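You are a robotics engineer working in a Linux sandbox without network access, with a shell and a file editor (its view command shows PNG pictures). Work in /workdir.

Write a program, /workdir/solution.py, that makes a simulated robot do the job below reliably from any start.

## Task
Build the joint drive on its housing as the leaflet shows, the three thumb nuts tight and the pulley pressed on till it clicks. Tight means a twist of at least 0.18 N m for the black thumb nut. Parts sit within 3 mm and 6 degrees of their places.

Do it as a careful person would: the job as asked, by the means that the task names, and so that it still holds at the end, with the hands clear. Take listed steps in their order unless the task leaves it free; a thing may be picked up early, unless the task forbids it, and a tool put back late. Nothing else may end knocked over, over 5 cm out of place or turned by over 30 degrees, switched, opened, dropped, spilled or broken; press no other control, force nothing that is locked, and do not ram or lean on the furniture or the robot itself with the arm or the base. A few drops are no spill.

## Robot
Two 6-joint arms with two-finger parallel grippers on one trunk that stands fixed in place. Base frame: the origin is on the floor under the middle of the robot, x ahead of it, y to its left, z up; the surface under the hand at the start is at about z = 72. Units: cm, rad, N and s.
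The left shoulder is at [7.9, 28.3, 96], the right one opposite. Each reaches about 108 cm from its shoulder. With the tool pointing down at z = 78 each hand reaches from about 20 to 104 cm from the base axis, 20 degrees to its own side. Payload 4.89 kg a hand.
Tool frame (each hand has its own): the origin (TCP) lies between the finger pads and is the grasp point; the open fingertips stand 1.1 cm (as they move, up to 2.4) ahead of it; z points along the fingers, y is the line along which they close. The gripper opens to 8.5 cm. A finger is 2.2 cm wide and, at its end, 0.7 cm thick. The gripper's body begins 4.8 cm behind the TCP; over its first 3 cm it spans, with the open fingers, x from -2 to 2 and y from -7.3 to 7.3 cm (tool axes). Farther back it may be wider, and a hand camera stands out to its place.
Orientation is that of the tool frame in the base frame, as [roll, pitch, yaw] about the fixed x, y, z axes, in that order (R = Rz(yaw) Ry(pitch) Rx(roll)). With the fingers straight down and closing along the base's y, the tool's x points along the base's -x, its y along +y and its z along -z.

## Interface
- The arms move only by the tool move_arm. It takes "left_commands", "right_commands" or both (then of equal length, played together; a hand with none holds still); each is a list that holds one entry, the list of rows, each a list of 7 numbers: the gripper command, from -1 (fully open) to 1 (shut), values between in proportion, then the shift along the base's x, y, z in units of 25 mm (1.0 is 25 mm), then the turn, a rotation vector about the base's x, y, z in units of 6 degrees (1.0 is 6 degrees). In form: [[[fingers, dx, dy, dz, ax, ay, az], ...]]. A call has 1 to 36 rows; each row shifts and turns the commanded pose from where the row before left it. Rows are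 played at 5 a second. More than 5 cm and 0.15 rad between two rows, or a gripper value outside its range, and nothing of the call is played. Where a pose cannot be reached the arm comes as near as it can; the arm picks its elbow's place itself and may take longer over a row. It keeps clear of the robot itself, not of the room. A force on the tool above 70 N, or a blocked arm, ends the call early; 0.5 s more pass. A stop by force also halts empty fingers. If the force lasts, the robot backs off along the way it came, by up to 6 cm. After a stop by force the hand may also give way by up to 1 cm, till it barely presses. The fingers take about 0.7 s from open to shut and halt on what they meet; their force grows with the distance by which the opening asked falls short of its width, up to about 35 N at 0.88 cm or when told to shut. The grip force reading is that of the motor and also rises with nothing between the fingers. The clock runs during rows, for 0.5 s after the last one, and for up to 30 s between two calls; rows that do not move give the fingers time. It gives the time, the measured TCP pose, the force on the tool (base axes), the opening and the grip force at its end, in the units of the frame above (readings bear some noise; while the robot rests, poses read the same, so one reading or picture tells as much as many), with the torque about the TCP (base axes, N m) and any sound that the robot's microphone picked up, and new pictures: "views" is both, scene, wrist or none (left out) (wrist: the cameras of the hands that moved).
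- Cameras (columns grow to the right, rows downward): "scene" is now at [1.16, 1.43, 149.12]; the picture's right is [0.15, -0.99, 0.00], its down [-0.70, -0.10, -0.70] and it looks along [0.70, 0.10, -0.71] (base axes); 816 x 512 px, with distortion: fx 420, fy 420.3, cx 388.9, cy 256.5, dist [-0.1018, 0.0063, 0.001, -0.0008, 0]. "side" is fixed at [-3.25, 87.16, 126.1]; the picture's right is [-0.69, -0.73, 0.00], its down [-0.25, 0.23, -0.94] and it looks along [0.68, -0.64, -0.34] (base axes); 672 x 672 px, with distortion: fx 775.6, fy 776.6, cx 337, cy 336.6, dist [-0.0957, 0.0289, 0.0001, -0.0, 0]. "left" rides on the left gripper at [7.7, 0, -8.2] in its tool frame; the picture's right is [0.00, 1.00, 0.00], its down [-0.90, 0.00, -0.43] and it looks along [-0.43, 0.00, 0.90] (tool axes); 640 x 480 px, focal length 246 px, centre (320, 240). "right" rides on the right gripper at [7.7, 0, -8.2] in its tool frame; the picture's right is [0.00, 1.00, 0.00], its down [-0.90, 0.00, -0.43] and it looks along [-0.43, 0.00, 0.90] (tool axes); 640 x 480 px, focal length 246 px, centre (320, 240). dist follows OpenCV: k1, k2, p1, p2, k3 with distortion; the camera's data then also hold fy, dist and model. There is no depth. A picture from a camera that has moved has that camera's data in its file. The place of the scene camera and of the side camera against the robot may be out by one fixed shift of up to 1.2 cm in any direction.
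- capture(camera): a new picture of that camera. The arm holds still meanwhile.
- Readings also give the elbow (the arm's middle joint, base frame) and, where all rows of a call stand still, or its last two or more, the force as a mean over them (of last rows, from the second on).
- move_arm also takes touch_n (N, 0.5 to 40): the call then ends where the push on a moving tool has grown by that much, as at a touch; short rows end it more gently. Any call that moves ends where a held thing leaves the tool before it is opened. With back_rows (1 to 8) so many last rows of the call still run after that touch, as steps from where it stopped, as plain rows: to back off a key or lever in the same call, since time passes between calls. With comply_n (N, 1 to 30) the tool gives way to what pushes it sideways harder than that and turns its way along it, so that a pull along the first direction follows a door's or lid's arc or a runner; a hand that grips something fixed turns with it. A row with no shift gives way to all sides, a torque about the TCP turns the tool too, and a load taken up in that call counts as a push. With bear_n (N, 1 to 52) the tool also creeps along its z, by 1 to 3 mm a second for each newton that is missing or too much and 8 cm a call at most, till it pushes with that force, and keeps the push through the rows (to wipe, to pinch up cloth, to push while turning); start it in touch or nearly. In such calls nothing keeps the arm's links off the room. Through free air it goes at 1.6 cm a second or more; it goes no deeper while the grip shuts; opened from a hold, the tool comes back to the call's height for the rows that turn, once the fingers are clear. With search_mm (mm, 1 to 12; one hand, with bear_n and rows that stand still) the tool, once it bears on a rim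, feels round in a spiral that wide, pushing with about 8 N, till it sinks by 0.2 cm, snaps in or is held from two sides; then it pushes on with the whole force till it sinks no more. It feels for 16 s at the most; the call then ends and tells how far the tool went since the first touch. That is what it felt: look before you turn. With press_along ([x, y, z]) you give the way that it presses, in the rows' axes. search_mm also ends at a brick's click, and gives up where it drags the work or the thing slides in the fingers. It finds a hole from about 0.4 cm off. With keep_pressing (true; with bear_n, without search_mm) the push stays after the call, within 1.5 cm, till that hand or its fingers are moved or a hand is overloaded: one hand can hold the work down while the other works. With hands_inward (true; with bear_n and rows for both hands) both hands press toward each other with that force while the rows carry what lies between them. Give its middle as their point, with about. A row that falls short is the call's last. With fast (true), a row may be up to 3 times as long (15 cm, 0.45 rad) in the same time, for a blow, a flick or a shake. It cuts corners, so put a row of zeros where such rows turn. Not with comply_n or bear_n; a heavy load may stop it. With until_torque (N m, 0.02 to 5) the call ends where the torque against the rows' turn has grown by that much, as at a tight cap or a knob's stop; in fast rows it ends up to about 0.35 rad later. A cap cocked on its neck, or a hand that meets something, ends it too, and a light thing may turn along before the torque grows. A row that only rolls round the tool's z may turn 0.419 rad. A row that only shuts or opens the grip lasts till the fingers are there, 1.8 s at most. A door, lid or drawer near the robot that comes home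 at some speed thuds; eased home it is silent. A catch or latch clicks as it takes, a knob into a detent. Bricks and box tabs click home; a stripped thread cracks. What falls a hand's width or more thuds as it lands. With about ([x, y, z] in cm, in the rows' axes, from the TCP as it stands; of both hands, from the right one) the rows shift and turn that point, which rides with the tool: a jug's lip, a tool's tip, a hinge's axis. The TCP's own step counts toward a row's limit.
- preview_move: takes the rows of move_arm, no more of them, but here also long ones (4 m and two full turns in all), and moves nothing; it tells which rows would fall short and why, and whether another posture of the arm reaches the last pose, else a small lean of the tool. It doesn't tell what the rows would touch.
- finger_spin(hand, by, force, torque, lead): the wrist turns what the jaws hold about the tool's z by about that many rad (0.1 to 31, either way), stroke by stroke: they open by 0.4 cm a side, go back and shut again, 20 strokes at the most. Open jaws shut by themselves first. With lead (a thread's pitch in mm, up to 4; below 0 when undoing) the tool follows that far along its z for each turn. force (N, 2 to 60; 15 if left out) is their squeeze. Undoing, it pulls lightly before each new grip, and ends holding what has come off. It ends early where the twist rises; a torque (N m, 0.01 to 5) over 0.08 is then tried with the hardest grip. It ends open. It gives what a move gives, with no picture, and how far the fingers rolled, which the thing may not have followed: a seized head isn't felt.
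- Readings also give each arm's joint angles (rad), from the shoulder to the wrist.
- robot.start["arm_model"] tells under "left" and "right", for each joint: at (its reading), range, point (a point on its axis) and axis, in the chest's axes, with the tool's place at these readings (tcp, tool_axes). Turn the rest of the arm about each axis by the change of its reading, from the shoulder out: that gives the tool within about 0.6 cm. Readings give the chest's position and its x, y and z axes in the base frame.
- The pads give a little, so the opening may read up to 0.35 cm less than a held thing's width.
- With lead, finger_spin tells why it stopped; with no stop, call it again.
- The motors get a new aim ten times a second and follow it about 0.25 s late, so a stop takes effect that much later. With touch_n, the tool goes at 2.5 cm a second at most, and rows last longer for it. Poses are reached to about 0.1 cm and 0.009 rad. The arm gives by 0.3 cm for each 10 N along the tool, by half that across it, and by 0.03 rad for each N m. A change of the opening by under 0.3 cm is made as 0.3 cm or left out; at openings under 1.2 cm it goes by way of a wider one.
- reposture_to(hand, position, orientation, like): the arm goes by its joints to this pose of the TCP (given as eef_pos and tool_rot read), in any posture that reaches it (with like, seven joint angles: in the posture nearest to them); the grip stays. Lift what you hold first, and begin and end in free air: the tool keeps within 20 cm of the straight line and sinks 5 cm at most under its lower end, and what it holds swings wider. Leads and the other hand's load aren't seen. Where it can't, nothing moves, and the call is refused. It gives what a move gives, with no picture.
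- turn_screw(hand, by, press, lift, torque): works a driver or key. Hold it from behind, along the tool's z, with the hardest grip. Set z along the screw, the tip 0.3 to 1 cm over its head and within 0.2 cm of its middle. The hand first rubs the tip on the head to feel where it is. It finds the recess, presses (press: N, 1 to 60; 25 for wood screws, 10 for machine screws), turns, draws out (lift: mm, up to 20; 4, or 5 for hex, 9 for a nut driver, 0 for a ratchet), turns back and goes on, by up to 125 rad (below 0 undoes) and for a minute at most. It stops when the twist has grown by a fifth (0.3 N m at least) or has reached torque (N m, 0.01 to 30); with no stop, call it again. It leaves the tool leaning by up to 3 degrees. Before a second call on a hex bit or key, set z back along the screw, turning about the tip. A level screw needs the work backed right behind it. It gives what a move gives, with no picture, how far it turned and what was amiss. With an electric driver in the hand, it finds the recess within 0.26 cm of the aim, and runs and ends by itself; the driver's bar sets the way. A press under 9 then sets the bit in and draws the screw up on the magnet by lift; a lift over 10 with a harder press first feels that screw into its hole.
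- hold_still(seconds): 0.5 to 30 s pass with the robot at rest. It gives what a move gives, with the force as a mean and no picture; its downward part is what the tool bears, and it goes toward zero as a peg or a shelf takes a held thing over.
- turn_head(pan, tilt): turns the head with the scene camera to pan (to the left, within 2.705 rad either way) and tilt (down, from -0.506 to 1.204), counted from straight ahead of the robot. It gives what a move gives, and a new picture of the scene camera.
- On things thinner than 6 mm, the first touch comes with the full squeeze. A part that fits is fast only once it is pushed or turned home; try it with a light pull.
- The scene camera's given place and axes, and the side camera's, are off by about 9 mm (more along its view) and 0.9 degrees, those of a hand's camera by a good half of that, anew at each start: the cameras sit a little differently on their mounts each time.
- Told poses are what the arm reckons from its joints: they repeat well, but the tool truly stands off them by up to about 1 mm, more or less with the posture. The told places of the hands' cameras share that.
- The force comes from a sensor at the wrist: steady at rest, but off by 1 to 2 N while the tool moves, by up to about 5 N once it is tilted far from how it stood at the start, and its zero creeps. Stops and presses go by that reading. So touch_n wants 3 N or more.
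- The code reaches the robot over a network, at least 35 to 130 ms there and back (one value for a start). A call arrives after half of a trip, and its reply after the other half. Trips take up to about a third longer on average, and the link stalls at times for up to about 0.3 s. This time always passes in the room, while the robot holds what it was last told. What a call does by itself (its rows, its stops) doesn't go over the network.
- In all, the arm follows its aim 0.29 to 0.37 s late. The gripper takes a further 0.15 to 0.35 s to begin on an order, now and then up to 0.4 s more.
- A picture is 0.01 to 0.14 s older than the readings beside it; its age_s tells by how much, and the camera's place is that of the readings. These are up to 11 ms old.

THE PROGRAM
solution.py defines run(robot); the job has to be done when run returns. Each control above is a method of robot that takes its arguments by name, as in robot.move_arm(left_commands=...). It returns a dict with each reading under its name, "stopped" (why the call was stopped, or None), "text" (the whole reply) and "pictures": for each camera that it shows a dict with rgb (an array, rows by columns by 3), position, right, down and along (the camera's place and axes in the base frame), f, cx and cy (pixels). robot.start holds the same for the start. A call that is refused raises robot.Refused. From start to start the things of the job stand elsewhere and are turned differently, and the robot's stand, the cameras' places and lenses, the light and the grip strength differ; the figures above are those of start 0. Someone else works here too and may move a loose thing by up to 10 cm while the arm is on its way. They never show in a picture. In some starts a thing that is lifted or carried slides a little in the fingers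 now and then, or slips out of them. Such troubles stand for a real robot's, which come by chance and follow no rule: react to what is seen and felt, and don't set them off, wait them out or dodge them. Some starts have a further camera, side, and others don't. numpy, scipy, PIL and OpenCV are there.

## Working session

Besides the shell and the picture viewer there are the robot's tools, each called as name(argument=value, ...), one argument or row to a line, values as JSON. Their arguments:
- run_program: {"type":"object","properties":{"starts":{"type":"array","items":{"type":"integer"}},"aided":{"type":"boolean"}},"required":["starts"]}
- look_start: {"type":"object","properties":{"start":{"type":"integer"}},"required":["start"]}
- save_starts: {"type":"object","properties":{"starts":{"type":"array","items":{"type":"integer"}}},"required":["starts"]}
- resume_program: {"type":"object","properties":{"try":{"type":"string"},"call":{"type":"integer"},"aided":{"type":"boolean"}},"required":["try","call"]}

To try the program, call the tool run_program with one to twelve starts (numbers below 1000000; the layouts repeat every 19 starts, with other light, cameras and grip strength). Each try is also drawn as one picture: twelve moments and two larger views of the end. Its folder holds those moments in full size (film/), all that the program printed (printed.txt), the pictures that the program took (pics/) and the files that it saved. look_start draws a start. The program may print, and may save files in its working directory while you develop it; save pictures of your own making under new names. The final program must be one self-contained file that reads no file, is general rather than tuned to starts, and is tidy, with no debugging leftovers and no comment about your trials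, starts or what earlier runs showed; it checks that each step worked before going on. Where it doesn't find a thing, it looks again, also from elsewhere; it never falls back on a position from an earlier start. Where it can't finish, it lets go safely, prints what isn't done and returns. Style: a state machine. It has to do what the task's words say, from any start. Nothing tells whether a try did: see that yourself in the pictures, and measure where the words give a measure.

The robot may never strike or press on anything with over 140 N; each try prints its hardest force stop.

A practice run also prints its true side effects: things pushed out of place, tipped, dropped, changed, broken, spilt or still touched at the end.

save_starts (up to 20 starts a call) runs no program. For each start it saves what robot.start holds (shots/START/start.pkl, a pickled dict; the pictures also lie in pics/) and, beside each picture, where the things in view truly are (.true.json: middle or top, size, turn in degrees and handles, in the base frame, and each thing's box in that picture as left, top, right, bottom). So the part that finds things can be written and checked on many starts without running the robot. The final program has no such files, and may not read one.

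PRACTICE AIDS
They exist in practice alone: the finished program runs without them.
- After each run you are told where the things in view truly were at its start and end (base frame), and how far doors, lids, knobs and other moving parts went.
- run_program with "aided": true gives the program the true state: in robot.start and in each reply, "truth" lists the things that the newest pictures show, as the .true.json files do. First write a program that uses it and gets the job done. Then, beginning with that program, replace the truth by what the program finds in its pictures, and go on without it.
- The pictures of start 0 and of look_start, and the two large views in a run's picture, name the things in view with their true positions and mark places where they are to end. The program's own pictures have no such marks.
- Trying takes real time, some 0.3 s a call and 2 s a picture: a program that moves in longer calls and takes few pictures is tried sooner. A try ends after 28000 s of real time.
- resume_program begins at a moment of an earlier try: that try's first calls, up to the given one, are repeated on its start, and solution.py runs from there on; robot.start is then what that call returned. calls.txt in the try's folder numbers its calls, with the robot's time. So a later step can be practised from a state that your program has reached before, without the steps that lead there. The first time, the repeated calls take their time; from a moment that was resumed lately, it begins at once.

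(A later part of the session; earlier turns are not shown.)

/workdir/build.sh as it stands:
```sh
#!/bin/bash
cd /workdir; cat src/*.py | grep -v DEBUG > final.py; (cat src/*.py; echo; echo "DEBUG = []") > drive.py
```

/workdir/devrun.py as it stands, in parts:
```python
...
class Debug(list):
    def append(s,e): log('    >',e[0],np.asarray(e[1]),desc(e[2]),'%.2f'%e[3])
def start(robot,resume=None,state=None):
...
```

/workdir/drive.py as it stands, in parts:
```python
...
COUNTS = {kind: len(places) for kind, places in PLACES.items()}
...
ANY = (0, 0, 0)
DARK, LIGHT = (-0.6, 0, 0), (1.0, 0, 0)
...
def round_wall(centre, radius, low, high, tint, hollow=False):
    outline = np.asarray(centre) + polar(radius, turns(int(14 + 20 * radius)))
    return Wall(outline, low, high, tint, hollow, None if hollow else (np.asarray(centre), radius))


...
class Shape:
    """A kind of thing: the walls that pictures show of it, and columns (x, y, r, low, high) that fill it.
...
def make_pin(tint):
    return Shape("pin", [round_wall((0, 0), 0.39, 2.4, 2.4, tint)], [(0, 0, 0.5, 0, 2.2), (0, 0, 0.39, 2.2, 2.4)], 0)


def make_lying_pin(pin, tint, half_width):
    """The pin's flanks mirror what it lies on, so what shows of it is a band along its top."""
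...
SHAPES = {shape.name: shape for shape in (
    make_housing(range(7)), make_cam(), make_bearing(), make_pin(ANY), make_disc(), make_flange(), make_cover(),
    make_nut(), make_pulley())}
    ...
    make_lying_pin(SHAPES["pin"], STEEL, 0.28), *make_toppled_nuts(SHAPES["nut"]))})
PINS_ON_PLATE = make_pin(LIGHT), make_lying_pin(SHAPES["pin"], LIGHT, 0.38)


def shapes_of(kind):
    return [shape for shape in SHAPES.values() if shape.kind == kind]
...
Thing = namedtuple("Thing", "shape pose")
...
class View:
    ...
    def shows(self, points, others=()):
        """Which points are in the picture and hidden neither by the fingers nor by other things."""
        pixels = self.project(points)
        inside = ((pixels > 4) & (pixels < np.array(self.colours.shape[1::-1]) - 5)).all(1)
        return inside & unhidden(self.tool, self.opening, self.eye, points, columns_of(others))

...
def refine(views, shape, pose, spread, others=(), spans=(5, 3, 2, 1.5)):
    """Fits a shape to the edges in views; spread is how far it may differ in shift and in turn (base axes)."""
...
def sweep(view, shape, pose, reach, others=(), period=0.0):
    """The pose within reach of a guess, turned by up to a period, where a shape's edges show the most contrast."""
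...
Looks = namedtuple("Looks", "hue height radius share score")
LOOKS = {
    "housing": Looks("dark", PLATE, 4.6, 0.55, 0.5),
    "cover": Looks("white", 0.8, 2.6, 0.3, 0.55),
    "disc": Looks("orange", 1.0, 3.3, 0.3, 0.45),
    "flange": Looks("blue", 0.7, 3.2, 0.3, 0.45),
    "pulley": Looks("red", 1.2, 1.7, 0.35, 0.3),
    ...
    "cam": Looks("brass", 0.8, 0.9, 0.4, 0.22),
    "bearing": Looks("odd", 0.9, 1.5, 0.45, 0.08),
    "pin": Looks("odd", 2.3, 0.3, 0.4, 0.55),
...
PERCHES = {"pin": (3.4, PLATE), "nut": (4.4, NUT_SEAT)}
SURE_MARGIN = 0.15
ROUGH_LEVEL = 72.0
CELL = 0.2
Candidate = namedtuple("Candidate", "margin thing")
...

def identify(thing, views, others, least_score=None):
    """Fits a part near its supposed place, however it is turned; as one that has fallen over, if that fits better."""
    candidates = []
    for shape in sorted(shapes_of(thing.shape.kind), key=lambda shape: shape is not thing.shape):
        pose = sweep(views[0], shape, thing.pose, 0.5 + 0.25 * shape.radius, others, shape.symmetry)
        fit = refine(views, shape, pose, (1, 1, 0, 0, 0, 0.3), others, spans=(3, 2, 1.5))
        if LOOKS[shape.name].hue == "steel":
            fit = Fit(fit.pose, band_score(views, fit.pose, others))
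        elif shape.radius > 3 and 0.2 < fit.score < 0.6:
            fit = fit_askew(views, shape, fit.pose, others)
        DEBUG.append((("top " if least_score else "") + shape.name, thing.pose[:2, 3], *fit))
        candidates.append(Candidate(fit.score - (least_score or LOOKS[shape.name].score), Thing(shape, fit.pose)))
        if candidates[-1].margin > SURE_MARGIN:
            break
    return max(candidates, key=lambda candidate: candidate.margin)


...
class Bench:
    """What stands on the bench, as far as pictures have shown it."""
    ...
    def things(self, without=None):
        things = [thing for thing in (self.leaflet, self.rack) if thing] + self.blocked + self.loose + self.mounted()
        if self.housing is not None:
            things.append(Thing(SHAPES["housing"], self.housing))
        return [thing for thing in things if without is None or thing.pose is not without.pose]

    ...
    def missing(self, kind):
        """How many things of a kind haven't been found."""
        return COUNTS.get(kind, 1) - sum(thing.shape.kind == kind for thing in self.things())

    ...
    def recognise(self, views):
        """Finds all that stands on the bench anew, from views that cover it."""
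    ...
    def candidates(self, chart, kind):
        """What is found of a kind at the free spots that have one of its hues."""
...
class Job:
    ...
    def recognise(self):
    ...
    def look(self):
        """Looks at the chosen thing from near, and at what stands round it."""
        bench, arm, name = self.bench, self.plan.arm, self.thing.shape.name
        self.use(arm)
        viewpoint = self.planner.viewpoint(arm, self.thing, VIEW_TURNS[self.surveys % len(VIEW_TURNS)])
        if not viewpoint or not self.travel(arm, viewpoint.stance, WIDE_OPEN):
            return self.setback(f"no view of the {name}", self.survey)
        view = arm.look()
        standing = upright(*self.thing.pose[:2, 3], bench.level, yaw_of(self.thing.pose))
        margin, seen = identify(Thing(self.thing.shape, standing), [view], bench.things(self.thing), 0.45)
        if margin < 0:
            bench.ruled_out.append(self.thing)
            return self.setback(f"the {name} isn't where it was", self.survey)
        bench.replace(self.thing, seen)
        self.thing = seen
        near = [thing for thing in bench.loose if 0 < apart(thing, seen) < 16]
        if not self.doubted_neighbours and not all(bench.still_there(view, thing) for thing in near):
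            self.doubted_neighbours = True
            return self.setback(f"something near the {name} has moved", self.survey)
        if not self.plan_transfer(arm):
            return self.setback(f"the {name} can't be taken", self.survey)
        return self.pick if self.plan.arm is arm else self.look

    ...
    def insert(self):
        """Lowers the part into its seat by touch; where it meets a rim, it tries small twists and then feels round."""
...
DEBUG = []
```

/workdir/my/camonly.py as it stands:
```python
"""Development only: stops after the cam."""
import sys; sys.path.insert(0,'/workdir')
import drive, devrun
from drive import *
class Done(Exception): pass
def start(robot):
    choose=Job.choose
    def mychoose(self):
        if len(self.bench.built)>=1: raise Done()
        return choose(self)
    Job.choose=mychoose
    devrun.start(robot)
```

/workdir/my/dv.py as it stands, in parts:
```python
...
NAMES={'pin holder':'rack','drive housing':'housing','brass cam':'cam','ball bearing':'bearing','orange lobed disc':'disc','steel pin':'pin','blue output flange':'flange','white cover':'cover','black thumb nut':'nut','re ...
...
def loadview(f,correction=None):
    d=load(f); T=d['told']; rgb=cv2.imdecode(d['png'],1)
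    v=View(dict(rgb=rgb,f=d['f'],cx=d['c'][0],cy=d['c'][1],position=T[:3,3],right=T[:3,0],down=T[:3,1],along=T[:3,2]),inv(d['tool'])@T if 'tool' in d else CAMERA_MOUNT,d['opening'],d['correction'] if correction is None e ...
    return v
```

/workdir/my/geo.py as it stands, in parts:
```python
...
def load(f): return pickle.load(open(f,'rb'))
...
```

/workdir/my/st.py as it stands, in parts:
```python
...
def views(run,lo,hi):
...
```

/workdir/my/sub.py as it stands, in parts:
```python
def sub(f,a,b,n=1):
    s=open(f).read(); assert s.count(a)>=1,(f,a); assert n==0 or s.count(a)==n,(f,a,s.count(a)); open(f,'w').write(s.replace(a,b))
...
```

```bash
cd /workdir; cat src/60_job.py | tail -n +291
```

```text
            return self.setback(f"the hand didn't get to the {shape.name}", self.recover)
        arm.move(grasp.stance, step=0.5, touch_n=6)
        if arm.pose[2, 3] > grasp.stance[2] + 0.25:
            arm.move(raised(arm.stance, above), step=1.2)
            return self.setback(f"the fingers met something at the {shape.name}", self.survey)
        arm.set_fingers(0)
        if not self.holds():
            self.let_go(arm, above)
            return self.setback(f"the {shape.name} isn't between the fingers", self.survey)
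        view = arm.look()
        rough = inv(view.tool) @ self.thing.pose
        rough[1, 3] = 0
        fit = self.measure_hold(view, view.tool @ rough)
        hold = fit.pose if fit.score > 0.5 else rough
        if shape.kind == "cam":
            # Only its small keyhole tells the cam's turn, and the jaws don't change it: both views count.
            hold = hold @ upright(0, 0, 0, yaw_of(inv(hold) @ rough) / 2)
        self.load = Thing(grasp.load.shape, hold @ inv(self.thing.pose) @ tool_frame(grasp.stance) @ grasp.load.pose)
        self.misses = 0
        return self.carry if self.plan.direct else self.set_down

    def set_down(self):
        """Stands the held thing on a free spot that both arms reach, or else puts it back."""
        arm, bench, name = self.arm, self.bench, self.thing.shape.name
        staging = self.planner.staging(arm, self.thing, self.load, self.grip.width)
        stance = staging.stance if staging else self.plan.grasp.stance
        thing = Thing(self.load.shape, staging.target) if staging else self.thing
        self.travel(arm, raised(stance, OVER_PARTS), floor=OVER_PARTS)
        if not self.loaded():
            return self.setback(f"the {name} slipped out of the fingers", self.recover)
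        if not arm.move(raised(stance, 1.2), step=0.5, touch_n=6):
            arm.move(raised(stance, -0.6), step=0.2, touch_n=5)
        if arm.pose[2, 3] > stance[2] + 0.3 and not bench.blocked:
            bench.blocked.append(fixture(bench.level, thing.pose[None, :2, 3], thing.shape.radius + 2, 2.5))
            return self.setback(f"the {name} met something before it stood", self.set_down)
        self.let_go(arm, thing.shape.height - GRIPS[thing.shape.name].height + 1.5)
        bench.replace(self.thing, thing)
        if not staging:
            return self.setback(f"no free spot for the {name}", self.survey)
        return self.survey if bench.blocked else self.choose

    def carry(self):
        """Brings the held part over a free seat."""
        arm, shape = self.arm, self.thing.shape
        options = self.planner.seatings(self.thing, self.load.pose)
        placing = best_of(self.planner.for_arm(arm, options, arm.unwound(arm.stance)[3]))
        if not placing:
            return self.setback(f"this hand can't seat the {shape.name}", self.set_down)
        self.seat = placing.target
        top = max([STUD_TOP] + [seat[2, 3] + part.height for part, seat in self.bench.built])
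        arrived = self.travel(arm, raised(placing.stance, max(3.3, top + 0.9 - self.seat[2, 3])), floor=OVER_PARTS)
        if not self.holds():
            return self.setback(f"the {shape.name} slipped out of the fingers", self.recover)
        return self.align if arrived else self.setback(f"the {shape.name} didn't get to its seat", self.set_down)

    def align(self):
        """Sees in one picture where the housing stands and how the part sits in the hand."""
        arm, bench, shape = self.arm, self.bench, self.thing.shape
        view = arm.look()
        fit = self.measure_hold(view, view.tool @ self.load.pose)
        change = inv(self.load.pose) @ fit.pose
        if fit.score < 0.45 or np.linalg.norm(change[:3, 3]) > 0.09:
            return self.setback(f"the {shape.name} has slid in the fingers", self.set_down)
        self.load = Thing(shape, self.load.pose @ upright(*change[:3, 3] / 2, yaw_of(change) / 2))
        before = bench.housing
        if not bench.follow_housing([view], [Thing(shape, view.tool @ self.load.pose)]):
            return self.setback("the housing isn't where it was", self.set_down)
        return self.carry if np.linalg.norm(bench.housing[:2, 3] - before[:2, 3]) > 1.0 else self.insert

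    def insert(self):
        """Lowers the part into its seat by touch; where it meets a rim, it tries small twists and then feels round."""
        arm, kind = self.arm, self.thing.shape.kind
        limit, start = SEATED_WITHIN.get(kind, 0.17), 2.0
        for attempt, twist in enumerate(np.radians((0, *TRIAL_TWISTS.get(kind, ()), 0))):
            seat = self.seat @ upright(0, 0, 0, twist)
            stance = stance_for(self.bench.housing @ seat, self.load.pose)
            if attempt:
                arm.move(raised(arm.stance, 0.35))
            height = self.lower(stance, start, 10 if attempt else 7)
            DEBUG.append(("insert " + kind, np.degrees([twist]), seat, height))
            start = height + 0.35
            if height < limit or not self.holds():
                break
        else:
            arm.move(rest=3, bear_n=10, search_mm=3)
            height = arm.pose[2, 3] - stance[2]
            DEBUG.append(("search " + kind, np.array([0]), seat, height))
        if not self.holds():
            return self.setback(f"the {kind} slipped out of the fingers", self.recover)
        if height < limit:
            return {"nut": self.spin, "pulley": self.press}.get(kind, self.release)
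        arm.move(raised(arm.stance, 2.5), step=0.8)
        self.misses += 1
        return self.setback(f"the {kind} didn't go in", self.carry if self.misses < 2 else self.set_down)

    def spin(self):
        """Runs the nut down its stud, short of its seat, where the housing would turn along."""
        arm, turned = self.arm, 0.0
        heading = arm.posture(arm.stance)[0]
        start = np.r_[(arm.pose @ self.load.pose)[:2, 3], arm.pose[2, 3] + 0.1]
        for _ in range(8):
            yaw = arm.unwound(arm.stance)[3]
            snug = self.stroke(max(heading - WRIST_RANGE, yaw - (FREE_SPIN - turned)))
            turned += yaw - arm.unwound(arm.stance)[3]
            if snug or turned > FREE_SPIN - FLAT or not self.holds():
                break
            self.regrip(start - [0, 0, NUT_PITCH * turned / TAU], heading + WRIST_RANGE)
        yaw = arm.stance[3] + TAU / 16 - yaw_of(self.bench.housing)
        self.seat = upright(*self.seat[:2, 3], NUT_SEAT + 0.08, yaw)
        return self.release

    def press(self):
        """Pushes the pulley home on the flange's tip."""
        arm, home = self.arm, stance_for(self.bench.housing @ self.seat, self.load.pose)[2]
        for force in (28, 36, 44):
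            arm.move(rest=10, bear_n=force)
            DEBUG.append(("press", np.array([force]), self.seat, arm.pose[2, 3] - home))
            if "snap" in arm.reading["text"] or "click" in arm.reading["text"]:
                return self.release
        if arm.pose[2, 3] < home + 0.08:
            return self.release
        return self.setback("the pulley didn't click", self.press)

    def release(self):
        """Lets go of the seated part and sees that it has stayed."""
        arm, bench, shape = self.arm, self.bench, self.thing.shape
        self.let_go(arm, 4.5)
        bench.replace(self.thing, None)
        bench.built.append((shape, self.seat))
        if not self.sits(len(bench.built) - 1, arm.look()) and not self.sits(len(bench.built) - 1, self.overview()):
            bench.built.pop()
            return self.setback(f"the {shape.name} isn't on its seat", self.survey)
        return self.advance(f"{shape.name} mounted")

    def sits(self, index, view):
        """Whether a view shows a mounted part on its seat."""
        bench = self.bench
        bench.follow_housing([view])
        mounted = bench.mounted()
        shape, pose = mounted.pop(index)
        others = mounted + [Thing(SHAPES["housing"], bench.housing)]
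        if shape.kind == "nut":
            pose = sweep(view, shape, pose, 0, others, shape.symmetry)
        fit = refine([view], shape, pose, (0.2, 0.2, 0, 0, 0, 0.1), others, spans=(4, 2, 1.5))
        DEBUG.append(("sits " + shape.name, np.array([0]), inv(pose) @ fit.pose, fit.score))
        return fit.score > 0.4 and np.linalg.norm(fit.pose[:2, 3] - pose[:2, 3]) < 0.3

    def overview(self, turn=0.0, most_ahead=7):
        """A view of the drive from above."""
        arm, bench = self.arm, self.bench
        yaw = arm.posture(np.r_[bench.housing[:3, 3], 0, 0])[0] + turn
        for ahead in most_ahead - np.array((0, 3, 7, 11)):
            stance = np.r_[bench.housing[:2, 3] + polar(ahead, yaw), bench.level + 17, yaw, 0]
            if arm.reaches(stance):
                break
        self.travel(arm, stance, WIDE_OPEN)
        return arm.look()

    def tighten(self):
        """Turns the next nut tight while the other hand holds the drive down."""
        bench = self.bench
        index = [k for k, (shape, _) in enumerate(bench.built) if shape.kind == "nut"][self.tightened]
        bracing = self.planner.bracing(bench.mounted()[index])
        if not bracing:
            return self.setback("the drive can't be held while the nut is turned", self.survey)
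        arm, holder = bracing.worker, bracing.holder
        self.use(arm)
        self.travel(arm, raised(grasp_stance(bench.mounted()[index], bracing.most_yaw - FLAT / 2), 4.5), 3.8)
        view = arm.look()
        before = bench.housing
        if not bench.follow_housing([view]):
            return self.setback("the housing isn't where it was", self.survey)
        if np.abs(apply(bench.housing, PLACES["nut"]) - apply(before, PLACES["nut"])).max() > 0.7:
            return self.setback("the housing has shifted", self.tighten)
        shape, pose = bench.mounted()[index]
        fit = refine([view], shape, sweep(view, shape, pose, 0, period=shape.symmetry), (0.1, 0.1, 0.05, 0, 0, 0.2))
        DEBUG.append(("tighten nut", np.array([0]), inv(pose) @ fit.pose, fit.score))
        if fit.score < 0.4:
            return self.setback("the nut wasn't seen on its stud", self.survey)
        yaw = bracing.most_yaw - (bracing.most_yaw - yaw_of(fit.pose) - TAU / 16) % FLAT
        stance = grasp_stance(Thing(shape, pose), yaw)
        arm.move(raised(stance, 2), rest=1)
        arm.move(stance, step=0.5, touch_n=6)
        idle = arm.read("ft_torque")[2]
        arm.set_fingers(0)
        self.grip = GRIPS["nut"]
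        twist = 0.0
        rest = np.r_[apply(bench.housing @ inv(before), bracing.stance[:3]), bracing.stance[3:]]
        if self.holds() and self.hold_down(holder, rest):
            for _ in range(10):
                snug = self.stroke(bracing.least_yaw)
                self.regrip(stance[:3], bracing.most_yaw)
                if snug and self.holds():
                    twist = self.wind_up(idle)
                if twist > TIGHT_ENOUGH or not self.holds():
                    break
        arm.set_fingers(GRIPS["nut"].width + 1.2)
        self.withdraw(holder)
        arm.move(raised(arm.stance, 4.5), step=1.2)
        if twist <= TIGHT_ENOUGH:
            return self.setback("the nut didn't get tight", self.tighten)
        bench.built[index] = shape, upright(*bench.built[index][1][:2, 3], NUT_SEAT)
        self.tightened += 1
        return self.advance(f"nut tightened to {twist:.2f} N m")

    def hold_down(self, holder, stance):
        """Brings shut fingers in from the side and presses them on a nut's top. Tells whether they found it."""
        if not self.travel(holder, stance + np.r_[polar(-10, stance[3]), 5, 0, 0], 0.0, 12):
            return False
        holder.move(raised(stance, 1.5), step=2, rest=1)
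        holder.move(raised(stance, -0.6), step=0.2, touch_n=4)
        DEBUG.append(("hold", np.array([0]), holder.pose, holder.pose[2, 3] - stance[2]))
        if abs(holder.pose[2, 3] - stance[2]) > 0.45:
            return False
        holder.move(rest=4, bear_n=18, press_along=[0, 0, -1], keep_pressing=True)
        return True

    def withdraw(self, holder):
        if np.linalg.norm(holder.stance[:3] - holder.parking[:3]) > 1:
            holder.move(raised(holder.stance, 2), holder.stance + np.r_[polar(-10, holder.stance[3]), 5, 0, 0], step=2)
            self.park(holder)

    # ------------------------------------------------------------ states: ending

    def recover(self):
        """Empties the hand and gets it clear, to look at everything anew."""
        if self.loaded():
            return self.set_down
        if self.arm:
            self.let_go(self.arm, 4)
        return self.survey

    def finish(self):
        """Sees that the parts on top are still in place, and takes the hands away."""
        view = self.overview()
        amiss = [shape.name for k, (shape, _) in enumerate(self.bench.built)
                 if shape.kind in ("cover", "nut", "pulley") and not self.sits(k, view)]
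        self.park(self.arm)
        print(f"not seen in place at the end: {', '.join(amiss)}" if amiss else "the joint drive is built")

    def give_up(self):
        if self.loaded():
            self.set_down()
        for arm in self.arms:
            if np.linalg.norm(arm.stance[:3] - arm.parking[:3]) > 1:
                self.let_go(arm, 4)
                self.park(arm)
        print(f"not done: mounting {', '.join(self.steps_left()) or 'nothing'}; "
              f"tightening {COUNTS['nut'] - self.tightened} nuts")


def run(robot):
    Job(robot).run()
```

```bash
cd /workdir; ls my/*.py | tr '\n' ' '; echo; cat my/t38.py; echo ----; cat my/t47.py 2>/dev/null; echo ----; cat my/t42.py; cat my/sub.py
```

```text
my/c1.py my/c2.py my/c3.py my/cal0.py my/cal1.py my/cal2.py my/camonly.py my/cs.py my/dr.py my/drive_022.py my/drive_025.py my/drive_026.py my/drive_027.py my/drive_029.py my/drive_032.py my/drops.py my/dv.py my/e1.py my/e2.py my/e3.py my/e30.py my/e31.py my/e32.py my/e33.py my/e4.py my/e5.py my/e6.py my/ends.py my/final_027.py my/final_029.py my/final_032.py my/force_rough.py my/geo.py my/h1.py my/hf.py my/hv.py my/l1.py my/lint.py my/lp.py my/m1.py my/m2.py my/m3.py my/m4.py my/meas.py my/p1.py my/r1.py my/r2.py my/r3.py my/st.py my/sub.py my/t1.py my/t2.py my/t20.py my/t21.py my/t22.py my/t23.py my/t24.py my/t25.py my/t26.py my/t27.py my/t28.py my/t29.py my/t3.py my/t30.py my/t31.py my/t32.py my/t33.py my/t34.py my/t35.py my/t36.py my/t37.py my/t38.py my/t39.py my/t4.py my/t40.py my/t41.py my/t42.py my/t43.py my/t45.py my/t46.py my/t47.py my/t48.py my/t5.py my/t6.py my/t7.py my/t8.py my/v1.py my/v10.py my/v2.py my/v3.py my/v4.py my/v5.py my/v6.py my/v7.py my/v8.py my/v9.py 
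from dv import *
import multiprocessing as mp
w=lambda a:(a+180)%360-180
def T(m,n): return next((t for t in m['truth'] if t['name']==n),None)
def variant(r,flat,n_round,n_flat,z=0.95,part=1.0,tint=LIGHT,ro=0.96):
    walls=[round_wall((0,0),ro,0.08,0.95,BRASS)]
    half=math.sqrt(r*r-flat*flat); a0=math.atan2(half,flat)
    if n_round:
        a=np.linspace(a0+.15,TAU-a0-.15,n_round); o=polar(r,a)-[THROW,0]; W=Wall(o,z,z,tint,hollow=True); W.outward=-polar(1,a); walls.append(W)
    if n_flat:
        y=np.linspace(-half,half,n_flat)*part; o=np.c_[np.full(n_flat,flat-THROW),y]; W=Wall(o,z,z,tint,hollow=True); W.outward=np.tile([-1.,0],(n_flat,1)); walls.append(W)
    return Shape('cam',walls,[(0,0,.96,0,.95)])
V={'now':SHAPES['cam'],'flat only .8':variant(.41,.29,0,30,part=.8),'flat only .65':variant(.41,.29,0,30,part=.65),'round only':variant(.41,.29,20,0),
   'r20 f30':variant(.41,.29,20,30,part=.8),'r8 f30':variant(.41,.29,8,30,part=.8),'r20 f60':variant(.41,.29,20,60,part=.8),'r20 f15':variant(.41,.29,20,15,part=.8),
   'small':variant(.37,.25,20,15,part=.8,z=.9),'big':variant(.45,.33,20,15,part=.8),'z1':variant(.41,.29,20,15,part=.8,z=1.0),'z.9':variant(.41,.29,20,15,part=.8,z=.9),'z.85':variant(.41,.29,20,15,part=.8,z=.85),
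   'yellow':variant(.41,.29,20,15,part=.8,tint=BRASS)}
def one(d):
    if 'DROP cam' in open(d+'/log.txt').read(): return
    L=lambda p:sorted(glob.glob(d+f'/0*_{p}_cam.vw'))
    if not L('release') : return
    try: look,pick,al=[loadview(L(p)[-1]) for p in('look','pick','align')]
    except Exception: return
    if not al.meta['truth'] or not T(al.meta,'brass cam') or not T(look.meta,'brass cam') or not T(pick.meta,'brass cam'): return
    c0=[p for n,p in pick.meta['loose'] if n=='cam']
    if not c0: return
    out=[]
    for S in V.values():
        row=[]
        for v,P,sp in((look,c0[0],(.3,.3,0,0,0,.15)),(pick,pick.tool@al.meta['in_hand'],(.3,.3,.02,0,0,.15)),(al,al.tool@al.meta['in_hand'],(.3,.3,.02,0,0,.15))):
            f=refine([v],S,P,sp,spans=(4,2,1.5)); row.append(w(math.degrees(yaw_of(f.pose))-T(v.meta,'brass cam')['yaw']))
        out.append(row)
    return out
if __name__=='__main__':
    with mp.Pool(2) as p: R=np.array([r for r in p.imap(one,[d for d in sorted(glob.glob('runs/02[0-9]_*')+glob.glob('runs/03[01]_*')) if os.path.exists(d+'/log.txt')]) if r])
    print(R.shape); pickle.dump(R,open('my/t38.pkl','wb'))
    for k,n in enumerate(V):
        E=R[:,k]; a=E@[0,.5,.5]; b=E@[.3,.2,.5]
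        print('%-14s'%n,'rms',np.sqrt((E**2).mean(0)).round(2),'max',abs(E).max(0).round(1),'| half %.2f %.1f | three %.2f %.1f'%(np.sqrt((a**2).mean()),abs(a).max(),np.sqrt((b**2).mean()),abs(b).max()))
----
from dv import *
import multiprocessing as mp
from t38 import T,w
def one(f):
    v=loadview(f); m=v.meta
    if not m['truth'] or not T(m,'brass cam'): return
    t=T(m,'brass cam'); kind=f.split('_')[-2]
    if t['tilt']>3: return
    if kind=='align': P=v.tool@m['in_hand']; sp=(.3,.3,.02,0,0,.15)
    else:
        c=[p for n,p in m['loose'] if n=='cam']
        if not c: return
        P=c[0]; sp=(.5,.5,.02,0,0,.15)
    if np.linalg.norm(P[:2,3]-t['centre'][:2])>.6: return
    P=upright(*P[:3,3],math.radians(t['yaw'])+np.random.default_rng(len(f)+int(t['yaw'])%100).normal(0,.04))
    a=refine([v],SHAPES['cam'],P,sp,spans=(4,2,1.5)); e=a.pose[:2,3]-v.eye[:2]
    return kind,w(t['yaw']-math.degrees(math.atan2(e[1],e[0]))),w(math.degrees(yaw_of(a.pose))-t['yaw']),a.score,w(math.degrees(yaw_of(inv(v.tool)@a.pose) ))
if __name__=='__main__':
    fs=sum((glob.glob(f'runs/{p}_*/0*_{k}_cam.vw') for p in('02[0-9]','0[34]*') for k in('look','pick','align')),[])
    with mp.Pool(2) as p: R=[r for r in p.map(one,sorted(fs)) if r]
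    for ks in(('look',),('pick','align')):
        A=np.array([r[1:] for r in R if r[0] in ks]); print(ks,len(A))
        for c in range(-180,180,30):
            s=abs(w(A[:,0]-c))<=15; 
            if s.any(): print('  rel %4d n%3d mean %5.1f rms %4.1f max %4.1f score %.2f'%(c,s.sum(),A[s,1].mean(),np.sqrt((A[s,1]**2).mean()),abs(A[s,1]).max(),A[s,2].mean()))
----
import re,glob,collections,numpy as np,sys
S=collections.defaultdict(list)
for f in sorted(sum((glob.glob(f'runs/{p}_*/log.txt') for p in sys.argv[1:]),[])):
    t=open(f).read()
    if 'DROP' in t: continue
    st=f.split('start')[1].split('/')[0]; state=''
    for l in t.split('\n'):
        if l.startswith('=='): state=l.split()[1]
        m=re.match(r' +> ([a-z ]+?) (\[|0 )',l)
        if m and not m[1].startswith(('insert','search','hold','press','fallen')): S[m[1]].append((float(l.split()[-1]),st))
for k,v in sorted(S.items()):
    v.sort(); a=np.array([x for x,_ in v]); print('%-18s n%4d med %.2f |'%(k,len(a),np.median(a)),' '.join(f'{x:.2f}@{s}' for x,s in v[:9]))
def sub(f,a,b,n=1):
    s=open(f).read(); assert s.count(a)>=1,(f,a); assert n==0 or s.count(a)==n,(f,a,s.count(a)); open(f,'w').write(s.replace(a,b))
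def between(f,a,b,new):
    s=open(f).read(); i=s.index(a); j=s.index(b,i) if b else len(s); open(f,'w').write(s[:i]+new+s[j:])
J='src/60_job.py'; B='src/35_bench.py'; P='src/50_plan.py'; A='src/40_arm.py'; S='src/20_shapes.py'; V='src/30_vision.py'
```

```bash
cd /workdir; python3 my/t42.py '02[5-9]' '03*' '040' | grep -E "bearing|pin|cam"; cp drive.py my/drive_040.py
python3 - <<'E'
import sys; sys.path.insert(0,'my')
from sub import *
sub(S,'''PINS_ON_PLATE = make_pin(LIGHT), make_lying_pin(SHAPES["pin"], LIGHT, 0.38)
''','''PINS_ON_PLATE = make_pin(LIGHT), make_lying_pin(SHAPES["pin"], LIGHT, 0.38)
# From afar the bearing's narrow red seal is washed out, and only its outline shows.
FROM_AFAR = {"bearing": Shape("bearing", [round_wall((0, 0), 1.55, 1.0, 1.0, ANY)], SHAPES["bearing"].columns, 0)}
''')
sub(B,'''"bearing": Looks("odd", 0.9, 1.5, 0.45, 0.08)''','''"bearing": Looks("odd", 0.9, 1.5, 0.45, 0.42)''')
sub(B,'''def identify(thing, views, others, least_score=None):''','''def identify(thing, views, others, near=False):''')
sub(B,'''        pose = sweep(views[0], shape, thing.pose, 0.5 + 0.25 * shape.radius, others, shape.symmetry)
        fit = refine(views, shape, pose, (1, 1, 0, 0, 0, 0.3), others, spans=(3, 2, 1.5))
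''','''        model = shape if near else FROM_AFAR.get(shape.name, shape)
        pose = sweep(views[0], model, thing.pose, 0.5 + 0.25 * shape.radius, others, shape.symmetry)
        fit = refine(views, model, pose, (1, 1, 0, 0, 0, 0.3), others, spans=(3, 2, 1.5))
''')
sub(B,'''("top " if least_score else "")''','''("top " if near else "")''')
sub(B,'''        candidates.append(Candidate(fit.score - (least_score or LOOKS[shape.name].score), Thing(shape, fit.pose)))
''','''        least_score = NEAR_SCORE if near else LOOKS[shape.name].score
        candidates.append(Candidate(fit.score - least_score, Thing(shape, fit.pose)))
''')
sub(B,'''SURE_MARGIN = 0.15
''','''NEAR_SCORE, SURE_MARGIN = 0.45, 0.15
''')
sub(J,'''bench.things(self.thing), 0.45)''','''bench.things(self.thing), near=True)''')
E
./build.sh; grep -n "identify(" src/*.py my/camonly.py devrun.py
cat > my/t49.py <<'E'
from dv import *
import multiprocessing as mp, drive
def one(d):
    try:
        st=pickle.load(open(sorted(glob.glob(d+'/state_*_choose.pkl'))[0],'rb')); fs=sorted(glob.glob(d+'/0*_survey_*.vw'))[:8]
        vs=[loadview(f,st['_arms'][load(f)['arm']=='right'][0]) for f in fs]
    except Exception as e: return
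    if len(vs)<8 or int(os.path.basename(fs[0])[:4])>4: return
    o=st['bench']; b=Bench(); b.level=o.level; b.housing=o.housing
    tr=[t for v in vs for t in v.meta['truth'] or []]
    if not tr: return
    b.recognise(vs)
    miss=[k for k in COUNTS if b.missing(k)]
    bad=[]
    for t in b.loose:
        c=[np.linalg.norm(np.array(x['centre'][:2])-t.pose[:2,3]) for x in tr if NAMES.get(x['name'].rstrip('0123456789 '))==t.shape.kind]
        if not c or min(c)>.7: bad.append((t.shape.name,round(min(c+[99]),2)))
    return d,miss,bad
if __name__=='__main__':
    with mp.Pool(2) as p: R=[r for r in p.map(one,sorted(glob.glob('runs/02[56]_*')+glob.glob('runs/0[34]*_*'))) if r]
    print(len(R))
    for r in R:
        if r[1] or r[2]: print(r)
E
time python3 my/t49.py
```

```text
bearing            n  75 med 0.54 | 0.00@18 0.05@390 0.07@390 0.08@390 0.12@371 0.13@208 0.15@208 0.17@208 0.19@208
cam                n  68 med 0.78 | 0.39@390 0.45@389 0.47@390 0.49@390 0.53@371 0.58@204 0.63@373 0.64@92 0.66@208
held bearing       n  60 med 1.00 | 0.67@5 0.80@12 0.95@75 0.96@63 0.99@18 0.99@91 1.00@1007 1.00@1007 1.00@12
held cam           n 129 med 0.77 | 0.32@325 0.33@18 0.33@325 0.35@325 0.49@90 0.54@204 0.55@12 0.60@71 0.61@335
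held pin           n 377 med 1.00 | 0.45@5 0.58@67 0.61@63 0.62@68 0.67@63 0.74@91 0.76@72 0.80@89 0.81@71
lying pin          n  57 med 0.00 | -0.80@371 -0.28@203 -0.24@203 -0.11@18 -0.04@68 -0.02@371 -0.01@18 0.00@18 0.00@18
pin                n 584 med 0.89 | 0.00@18 0.00@18 0.00@371 0.00@94 0.10@371 0.14@68 0.15@372 0.16@94 0.19@346
sits bearing       n  26 med 1.00 | 1.00@1007 1.00@12 1.00@5 1.00@57 1.00@63 1.00@65 1.00@67 1.00@68 1.00@69
sits cam           n  57 med 0.74 | 0.43@206 0.44@209 0.50@209 0.51@12 0.51@202 0.51@371 0.52@390 0.60@201 0.61@204
sits pin           n 182 med 0.90 | 0.56@71 0.62@69 0.65@84 0.67@82 0.67@90 0.71@1007 0.71@12 0.71@90 0.71@90
still bearing      n   4 med 1.00 | 0.99@74 1.00@207 1.00@210 1.00@93
still pin          n 218 med 0.95 | 0.57@1007 0.57@63 0.59@91 0.60@65 0.62@63 0.64@57 0.65@57 0.67@12 0.67@65
top bearing        n  36 med 1.00 | 0.86@18 0.96@89 0.99@68 0.99@70 0.99@75 0.99@94 1.00@1007 1.00@12 1.00@12
top cam            n  67 med 0.79 | 0.51@325 0.54@211 0.56@18 0.56@94 0.58@207 0.58@390 0.62@203 0.63@18 0.65@398
top lying pin      n   8 med 0.32 | 0.00@89 0.31@74 0.31@82 0.31@82 0.33@72 0.33@74 0.35@92 0.38@84
top pin            n 194 med 1.00 | 0.57@72 0.57@84 0.62@82 0.64@89 0.67@74 0.67@74 0.67@82 0.67@92 0.71@63
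src/35_bench.py:149:def identify(thing, views, others, near=False):
src/35_bench.py:326:                candidate = identify(Thing(shape, upright(*spot, self.level)), views, self.things())
src/35_bench.py:341:                candidate = identify(thing, views, self.things())
src/60_job.py:270:        margin, seen = identify(Thing(self.thing.shape, standing), [view], bench.things(self.thing), near=True)
78
('runs/025_start57', [], [('cover', np.float64(1.32)), ('pulley', 99)])
('runs/025_start63', [], [('cover', np.float64(1.29)), ('pulley', 99)])
('runs/025_start65', [], [('cover', np.float64(1.35)), ('pulley', 99)])
('runs/025_start67', [], [('cover', np.float64(1.36)), ('pulley', 99)])
('runs/025_start68', [], [('cover', np.float64(1.39)), ('pulley', 99)])
('runs/025_start69', [], [('cover', np.float64(1.46)), ('pulley', 99)])
('runs/025_start70', ['pin'], [('cover', np.float64(1.39)), ('pulley', 99)])
('runs/025_start71', [], [('cover', np.float64(1.43)), ('pulley', 99)])
('runs/025_start72', [], [('cover', np.float64(1.37)), ('pulley', 99)])
('runs/025_start73', [], [('cover', np.float64(1.45)), ('pulley', 99)])
('runs/025_start74', [], [('cover', np.float64(1.43)), ('pulley', 99)])
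('runs/025_start75', [], [('cover', np.float64(1.42)), ('pulley', 99)])
('runs/026_start68', [], [('cover', np.float64(1.41)), ('pulley', 99)])
('runs/026_start76', [], [('cover', np.float64(1.38)), ('pulley', 99)])
('runs/026_start82', [], [('cover', np.float64(1.4)), ('pulley', 99)])
('runs/026_start84', [], [('cover', np.float64(1.36)), ('pulley', 99)])
('runs/026_start86', [], [('cover', np.float64(1.38)), ('pulley', 99)])
('runs/026_start88', [], [('cover', np.float64(1.41)), ('pulley', 99)])
('runs/026_start89', [], [('cover', np.float64(1.41)), ('pulley', 99), ('pin', np.float64(0.81))])
('runs/026_start90', [], [('cover', np.float64(1.35)), ('pulley', 99)])
('runs/026_start91', [], [('cover', np.float64(1.39)), ('pulley', 99)])
('runs/026_start92', [], [('cover', np.float64(1.44)), ('pulley', 99)])
('runs/026_start93', [], [('cover', np.float64(1.37)), ('pulley', 99)])
('runs/026_start94', ['pin'], [('cover', np.float64(1.55)), ('pulley', 99)])
('runs/030_start1', [], [('cover', np.float64(1.41)), ('pulley', 99)])
('runs/030_start10', [], [('cover', np.float64(1.41)), ('pulley', 99)])
('runs/030_start13', [], [('cover', np.float64(1.36)), ('pulley', 99), ('pin', np.float64(0.89))])
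('runs/030_start14', [], [('cover', np.float64(1.37)), ('pulley', 99)])
('runs/030_start15', [], [('cover', np.float64(1.39)), ('pulley', 99)])
('runs/030_start16', [], [('cover', np.float64(1.32))])
('runs/030_start17', [], [('cover', np.float64(1.36)), ('pulley', 99)])
('runs/030_start18', [], [('cover', np.float64(1.43)), ('pulley', 99)])
('runs/030_start2', [], [('cover', np.float64(1.51)), ('pulley', 99)])
('runs/030_start6', ['pin'], [('cover', np.float64(1.33)), ('pulley', 99)])
('runs/030_start7', [], [('cover', np.float64(1.39)), ('pulley', 99)])
('runs/030_start9', [], [('cover', np.float64(1.45)), ('pulley', 99)])
('runs/031_start1', [], [('cover', np.float64(1.4)), ('pulley', 99)])
('runs/031_start10', [], [('cover', np.float64(1.41)), ('pulley', 99)])
('runs/031_start13', [], [('cover', np.float64(1.4)), ('pulley', 99)])
('runs/031_start14', [], [('cover', np.float64(1.36)), ('pulley', 99)])
('runs/031_start15', [], [('cover', np.float64(1.4)), ('pulley', 99)])
('runs/031_start16', [], [('cover', np.float64(1.35))])
('runs/031_start17', [], [('cover', np.float64(1.38)), ('pulley', 99)])
('runs/031_start18', [], [('cover', np.float64(1.47)), ('pulley', 99)])
('runs/031_start2', [], [('cover', np.float64(1.52)), ('pulley', 99)])
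('runs/031_start6', ['pin'], [('cover', np.float64(1.35)), ('pulley', 99)])
('runs/031_start7', [], [('cover', np.float64(1.4)), ('pulley', 99)])
('runs/031_start9', [], [('cover', np.float64(1.47)), ('pulley', 99)])
('runs/033_start200', [], [('cover', np.float64(1.37)), ('pulley', 99)])
('runs/033_start201', [], [('cover', np.float64(1.39)), ('pulley', 99)])
('runs/033_start202', [], [('cover', np.float64(1.3)), ('pulley', 99)])
('runs/033_start203', [], [('cover', np.float64(1.44)), ('pulley', 99), ('pin', np.float64(0.93))])
('runs/033_start204', [], [('cover', np.float64(1.33)), ('pulley', 99)])
('runs/033_start205', [], [('cover', np.float64(1.46)), ('pulley', 99)])
('runs/033_start206', [], [('cover', np.float64(1.28)), ('pulley', 99)])
('runs/033_start207', [], [('cover', np.float64(1.37)), ('pulley', 99)])
('runs/033_start208', [], [('cover', np.float64(1.32)), ('pulley', 99)])
('runs/033_start209', [], [('cover', np.float64(1.28)), ('pulley', 99)])
('runs/033_start210', [], [('cover', np.float64(1.48)), ('pulley', 99)])
('runs/033_start211', [], [('cover', np.float64(1.37)), ('pulley', 99)])
('runs/039_start208', [], [('cover', np.float64(1.33)), ('pulley', 99)])
('runs/039_start331', [], [('cover', np.float64(1.32)), ('pulley', 99)])
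('runs/039_start338', [], [('cover', np.float64(1.33)), ('pulley', 99)])
('runs/039_start361', [], [('cover', np.float64(1.21)), ('pulley', 99)])
('runs/039_start369', [], [('cover', np.float64(1.38)), ('pulley', 99)])
('runs/039_start371', [], [('cover', np.float64(1.51)), ('pulley', 99)])
('runs/039_start372', [], [('cover', np.float64(1.44)), ('pulley', 99)])
('runs/039_start373', [], [('cover', np.float64(1.48)), ('pulley', 99)])
('runs/039_start389', [], [('cover', np.float64(1.48)), ('pulley', 99)])
('runs/039_start398', [], [('cover', np.float64(1.57)), ('pulley', 99)])
('runs/040_start200', [], [('cover', np.float64(1.35)), ('pulley', 99)])
('runs/040_start203', ['pin'], [('cover', np.float64(1.43)), ('pulley', 99)])
('runs/040_start209', [], [('cover', np.float64(1.31)), ('pulley', 99)])
('runs/040_start325', [], [('cover', np.float64(1.51)), ('pulley', 99)])
('runs/040_start335', [], [('cover', np.float64(1.39)), ('pulley', 99)])
('runs/040_start341', [], [('cover', np.float64(1.43)), ('pulley', 99)])
('runs/040_start346', [], [('cover', np.float64(1.42)), ('pulley', 99)])
('runs/040_start390', [], [('cover', np.float64(1.39)), ('pulley', 99)])
real	1m52.578s
user	3m19.257s
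sys	0m9.389s
```

```bash
cd /workdir; cat > my/t50.py <<'E'
from dv import *
import multiprocessing as mp, drive
def one(d):
    try:
        st=pickle.load(open(sorted(glob.glob(d+'/state_*_choose.pkl'))[0],'rb')); fs=sorted(glob.glob(d+'/0*_survey_*.vw'))[:8]
        vs=[loadview(f,st['_arms'][load(f)['arm']=='right'][0]) for f in fs]
    except Exception as e: return
    if len(vs)<8 or int(os.path.basename(fs[0])[:4])>4: return
    o=st['bench']; b=Bench(); b.level=o.level; b.housing=o.housing
    tr={}
    for v in vs:
        for t in v.meta['truth'] or []:
            if 'steel pin' in t['name']: tr[tuple(np.round(t['centre'][:2],0))]=np.array(t['centre'][:2])
    if not tr: return
    del drive.DEBUG[:]
    b.recognise(vs)
    out=[]
    for c in tr.values():
        s=[e[3] for e in drive.DEBUG if e[0]=='pin' and np.linalg.norm(e[2][:2,3]-c)<1]
        out.append(round(max(s+[-1]),2))
    return d,sorted(out)
if __name__=='__main__':
    ds=glob.glob('runs/039_*')+glob.glob('runs/040_*')+['runs/025_start70','runs/026_start94','runs/030_start6']
    with mp.Pool(2) as p: R=[r for r in p.map(one,sorted(ds)) if r]
    for r in R: print(r)
E
time python3 my/t50.py
```

```text
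('runs/025_start70', [0.5, 0.87, 0.87, 0.9, 0.94, 0.98, 0.98])
('runs/026_start94', [0.4, 0.79, 0.81, 0.81, 0.81, 0.84, 0.89])
('runs/030_start6', [0.41, 0.87, 0.9, 0.92, 0.93, 0.95, 1.0])
('runs/039_start208', [0.83, 0.85, 0.9, 0.9, 0.92, 0.98, 1.0])
('runs/039_start331', [0.81, 0.82, 0.83, 0.84, 0.86, 0.87, 0.92])
('runs/039_start338', [0.76, 0.79, 0.83, 0.84, 0.86, 0.87, 0.89])
('runs/039_start361', [0.75, 0.79, 0.81, 0.83, 0.87, 0.89, 0.95])
('runs/039_start369', [0.84, 0.92, 0.93, 0.97, 0.98, 1.0, 1.0])
('runs/039_start371', [0.59, 0.6, 0.73, 0.74, 0.79, 0.84, 0.89])
('runs/039_start372', [0.82, 0.83, 0.87, 0.92, 0.93, 0.94, 0.95])
('runs/039_start373', [0.9, 0.92, 0.92, 0.92, 0.98, 0.98, 1.0])
('runs/039_start389', [0.75, 0.8, 0.81, 0.89, 0.92, 0.95, 0.99])
('runs/039_start398', [0.75, 0.75, 0.84, 0.84, 0.87, 0.94, 0.97])
('runs/040_start200', [0.78, 0.84, 0.89, 0.89, 0.9, 0.97, 0.98])
('runs/040_start203', [0.44, 0.7, 0.78, 0.84, 0.85, 0.87, 0.9])
('runs/040_start209', [0.78, 0.86, 0.88, 0.88, 0.89, 0.89, 0.9])
('runs/040_start325', [0.86, 0.86, 0.9, 0.93, 0.97, 0.98, 0.98])
('runs/040_start335', [0.84, 0.89, 0.9, 0.9, 0.92, 0.97, 0.98])
('runs/040_start341', [0.87, 0.87, 0.89, 0.92, 0.92, 0.94, 0.97])
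('runs/040_start346', [0.67, 0.77, 0.81, 0.84, 0.98, 0.99, 1.0])
('runs/040_start390', [0.82, 0.87, 0.89, 0.9, 0.94, 0.95, 0.97])
real	0m33.752s
user	0m55.701s
sys	0m3.240s
```

```bash
cd /workdir; python3 my/lint.py final.py | grep -E "undefined|long|unused (glob|meth|attr)|shadow" | grep -vE " (shape|kind|hole|name)$"; cp final.py my/final_041.py; cp drive.py my/drive_041.py; cat > solution.py <<'E'
import sys; sys.path.insert(0,'/workdir'); import devrun
def run(robot): devrun.start(robot)
E
cat devrun.py | head -80
```

```text
unused globals {'run'}
"""Development harness: logs every call, keeps the views and the states."""
import pickle, time, sys, math, traceback, numpy as np, cv2
import drive
from drive import *
np.set_printoptions(precision=2,suppress=True,linewidth=220)
LOG=None; MAXCALLS=850; MAXREAL=5400
def log(*a): print(*a,file=LOG,flush=True)
def desc(P): return '%.2f %.2f %.2f y%.1f'%(*P[:3,3],math.degrees(yaw_of(P)))
class Logged:
    def __init__(s,robot):
        s.r=robot; s.start=robot.start; s.Refused=robot.Refused; s.n=0; s.truth=robot.start.get('truth'); s.last=robot.start; s.pic=None; s.t0=time.time()
    def __getattr__(s,name):
        def f(**k):
            if s.n>MAXCALLS or time.time()-s.t0>MAXREAL: raise RuntimeError('dev limit')
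            o=getattr(s.r,name)(**k); s.n+=1
            if o.get('truth'): s.truth=o['truth']
            if name=='capture': s.pic=o['pictures'][k['camera']]
            elif 't' in o:
                s.last=o
                h=k.get('hand') or ('left' if 'left_commands' in k else 'right')
                extra=[l for l in o['text'].split('\n') if not l.startswith(('left_','right_','chest','head','t:','left joints','right joints'))]
                opts={a:b for a,b in k.items() if not a.endswith('_commands') and a!='hand'}
                rows=k.get(h+'_commands')
                log(f"  #{s.n} t{o['t']} {h[0]} n{len(rows[0]) if rows else ''} {opts or ''}",o[h+'_eef_pos'],'yaw %.1f'%((np.degrees(o[h+'_tool_rot'][2])+360)%360-180),'F',o[h+'_contact_force'],'T',o[h+'_ft_torque'][2],'w',o[h+'_opening'],' | '.join(e.replace("the force on the tool changed by as much as was asked; the commanded pose now lies on the row's line, as far along as the tool got",'TOUCH') for e in extra))
            return o
        return f
class Debug(list):
    def append(s,e): log('    >',e[0],np.asarray(e[1]),desc(e[2]),'%.2f'%e[3])
def start(robot,resume=None,state=None):
    global LOG
    LOG=open('log.txt','w'); R=Logged(robot); drive.DEBUG=Debug(); job=Job(R); cur=['start']
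    look=Arm.look
    def mylook(arm):
        v=look(arm); ok,png=cv2.imencode('.jpg' if False else '.png',R.pic['rgb'].astype(np.uint8)); name=job.thing.shape.name.replace(' ','') if job.thing else 'none'
        f=f'{R.n:04d}_{cur[0]}_{name}.vw'
        pickle.dump(dict(png=png,told=v.told,tool=v.tool,f=v.focal,c=v.centre,opening=v.opening,correction=arm.correction,arm=arm.name,pose=arm.pose,aim=arm.aim,truth=R.truth,in_hand=job.load and job.load.pose,H=job.bench.housing,level=job.bench.level,built=[(a.name,b) for a,b in job.bench.built],loose=[(a.name,b) for a,b in job.bench.loose]),open(f,'wb'))
        log('   ',f,'tool-eef',(inv(arm.pose)@v.tool)[:3,3],'aim-eef',(arm.aim-arm.pose)[:3,3]); return v
    Arm.look=mylook
    def myprint(*a): log('PRINT',*a); 
    drive.print=myprint
    def wrapstate(name):
        fn=getattr(Job,name)
        def g(self):
            g.__name__=name; cur[0]=name; log(f'== {name} (after call {R.n}) real {time.time()-R.t0:.0f} at {time.strftime("%H:%M")}',job.thing.shape.name if job.thing else '')
            if name in('choose','survey','tighten','carry','set_down'):
                d={k:v for k,v in job.__dict__.items() if k not in('robot','views','planner','arms','arm','plan')}
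                d['_arms']=[(a.correction,a.aim,a.asked_opening) for a in job.arms]; d['_arm']=job.arm and job.arms.index(job.arm); d['_n']=R.n
                pickle.dump(d,open(f'state_{R.n:04d}_{name}.pkl','wb'))
            return fn(self)
        g.__name__=name; setattr(Job,name,g)
    for name in STATES:
        if hasattr(Job,name): wrapstate(name)
    if resume:
        d=pickle.load(open(resume,'rb'))
        for a,x in zip(job.arms,d.pop('_arms')): a.correction,a.aim,a.asked_opening=x
        k=d.pop('_arm'); job.arm=None if k is None else job.arms[k]; R.n=d.pop('_n'); job.__dict__.update(d); job.planner.bench=job.bench
        first=getattr(job,state or resume.rsplit('_',1)[1][:-4]); sv=job.survey; 
        def once():
            del job.survey; return first
        job.survey=once
    t0=time.time()
    try: job.run()
    except Exception as e: log(traceback.format_exc()); type(e).__name__=='Done' or print(traceback.format_exc()[-160:])
    L=open('log.txt').read().split('\n'); P=[l[6:] for l in L if l.startswith('PRINT')]
    print('t',R.last['t'],'real %.0f'%(time.time()-t0),'calls',R.n,'|',' | '.join(p for p in P if not p.endswith("mounted"))[-500:])
STATES='search_drive survey calibrate recognise choose look pick set_down carry align insert centre spin press release tighten recover finish give_up inspect'.split()
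```

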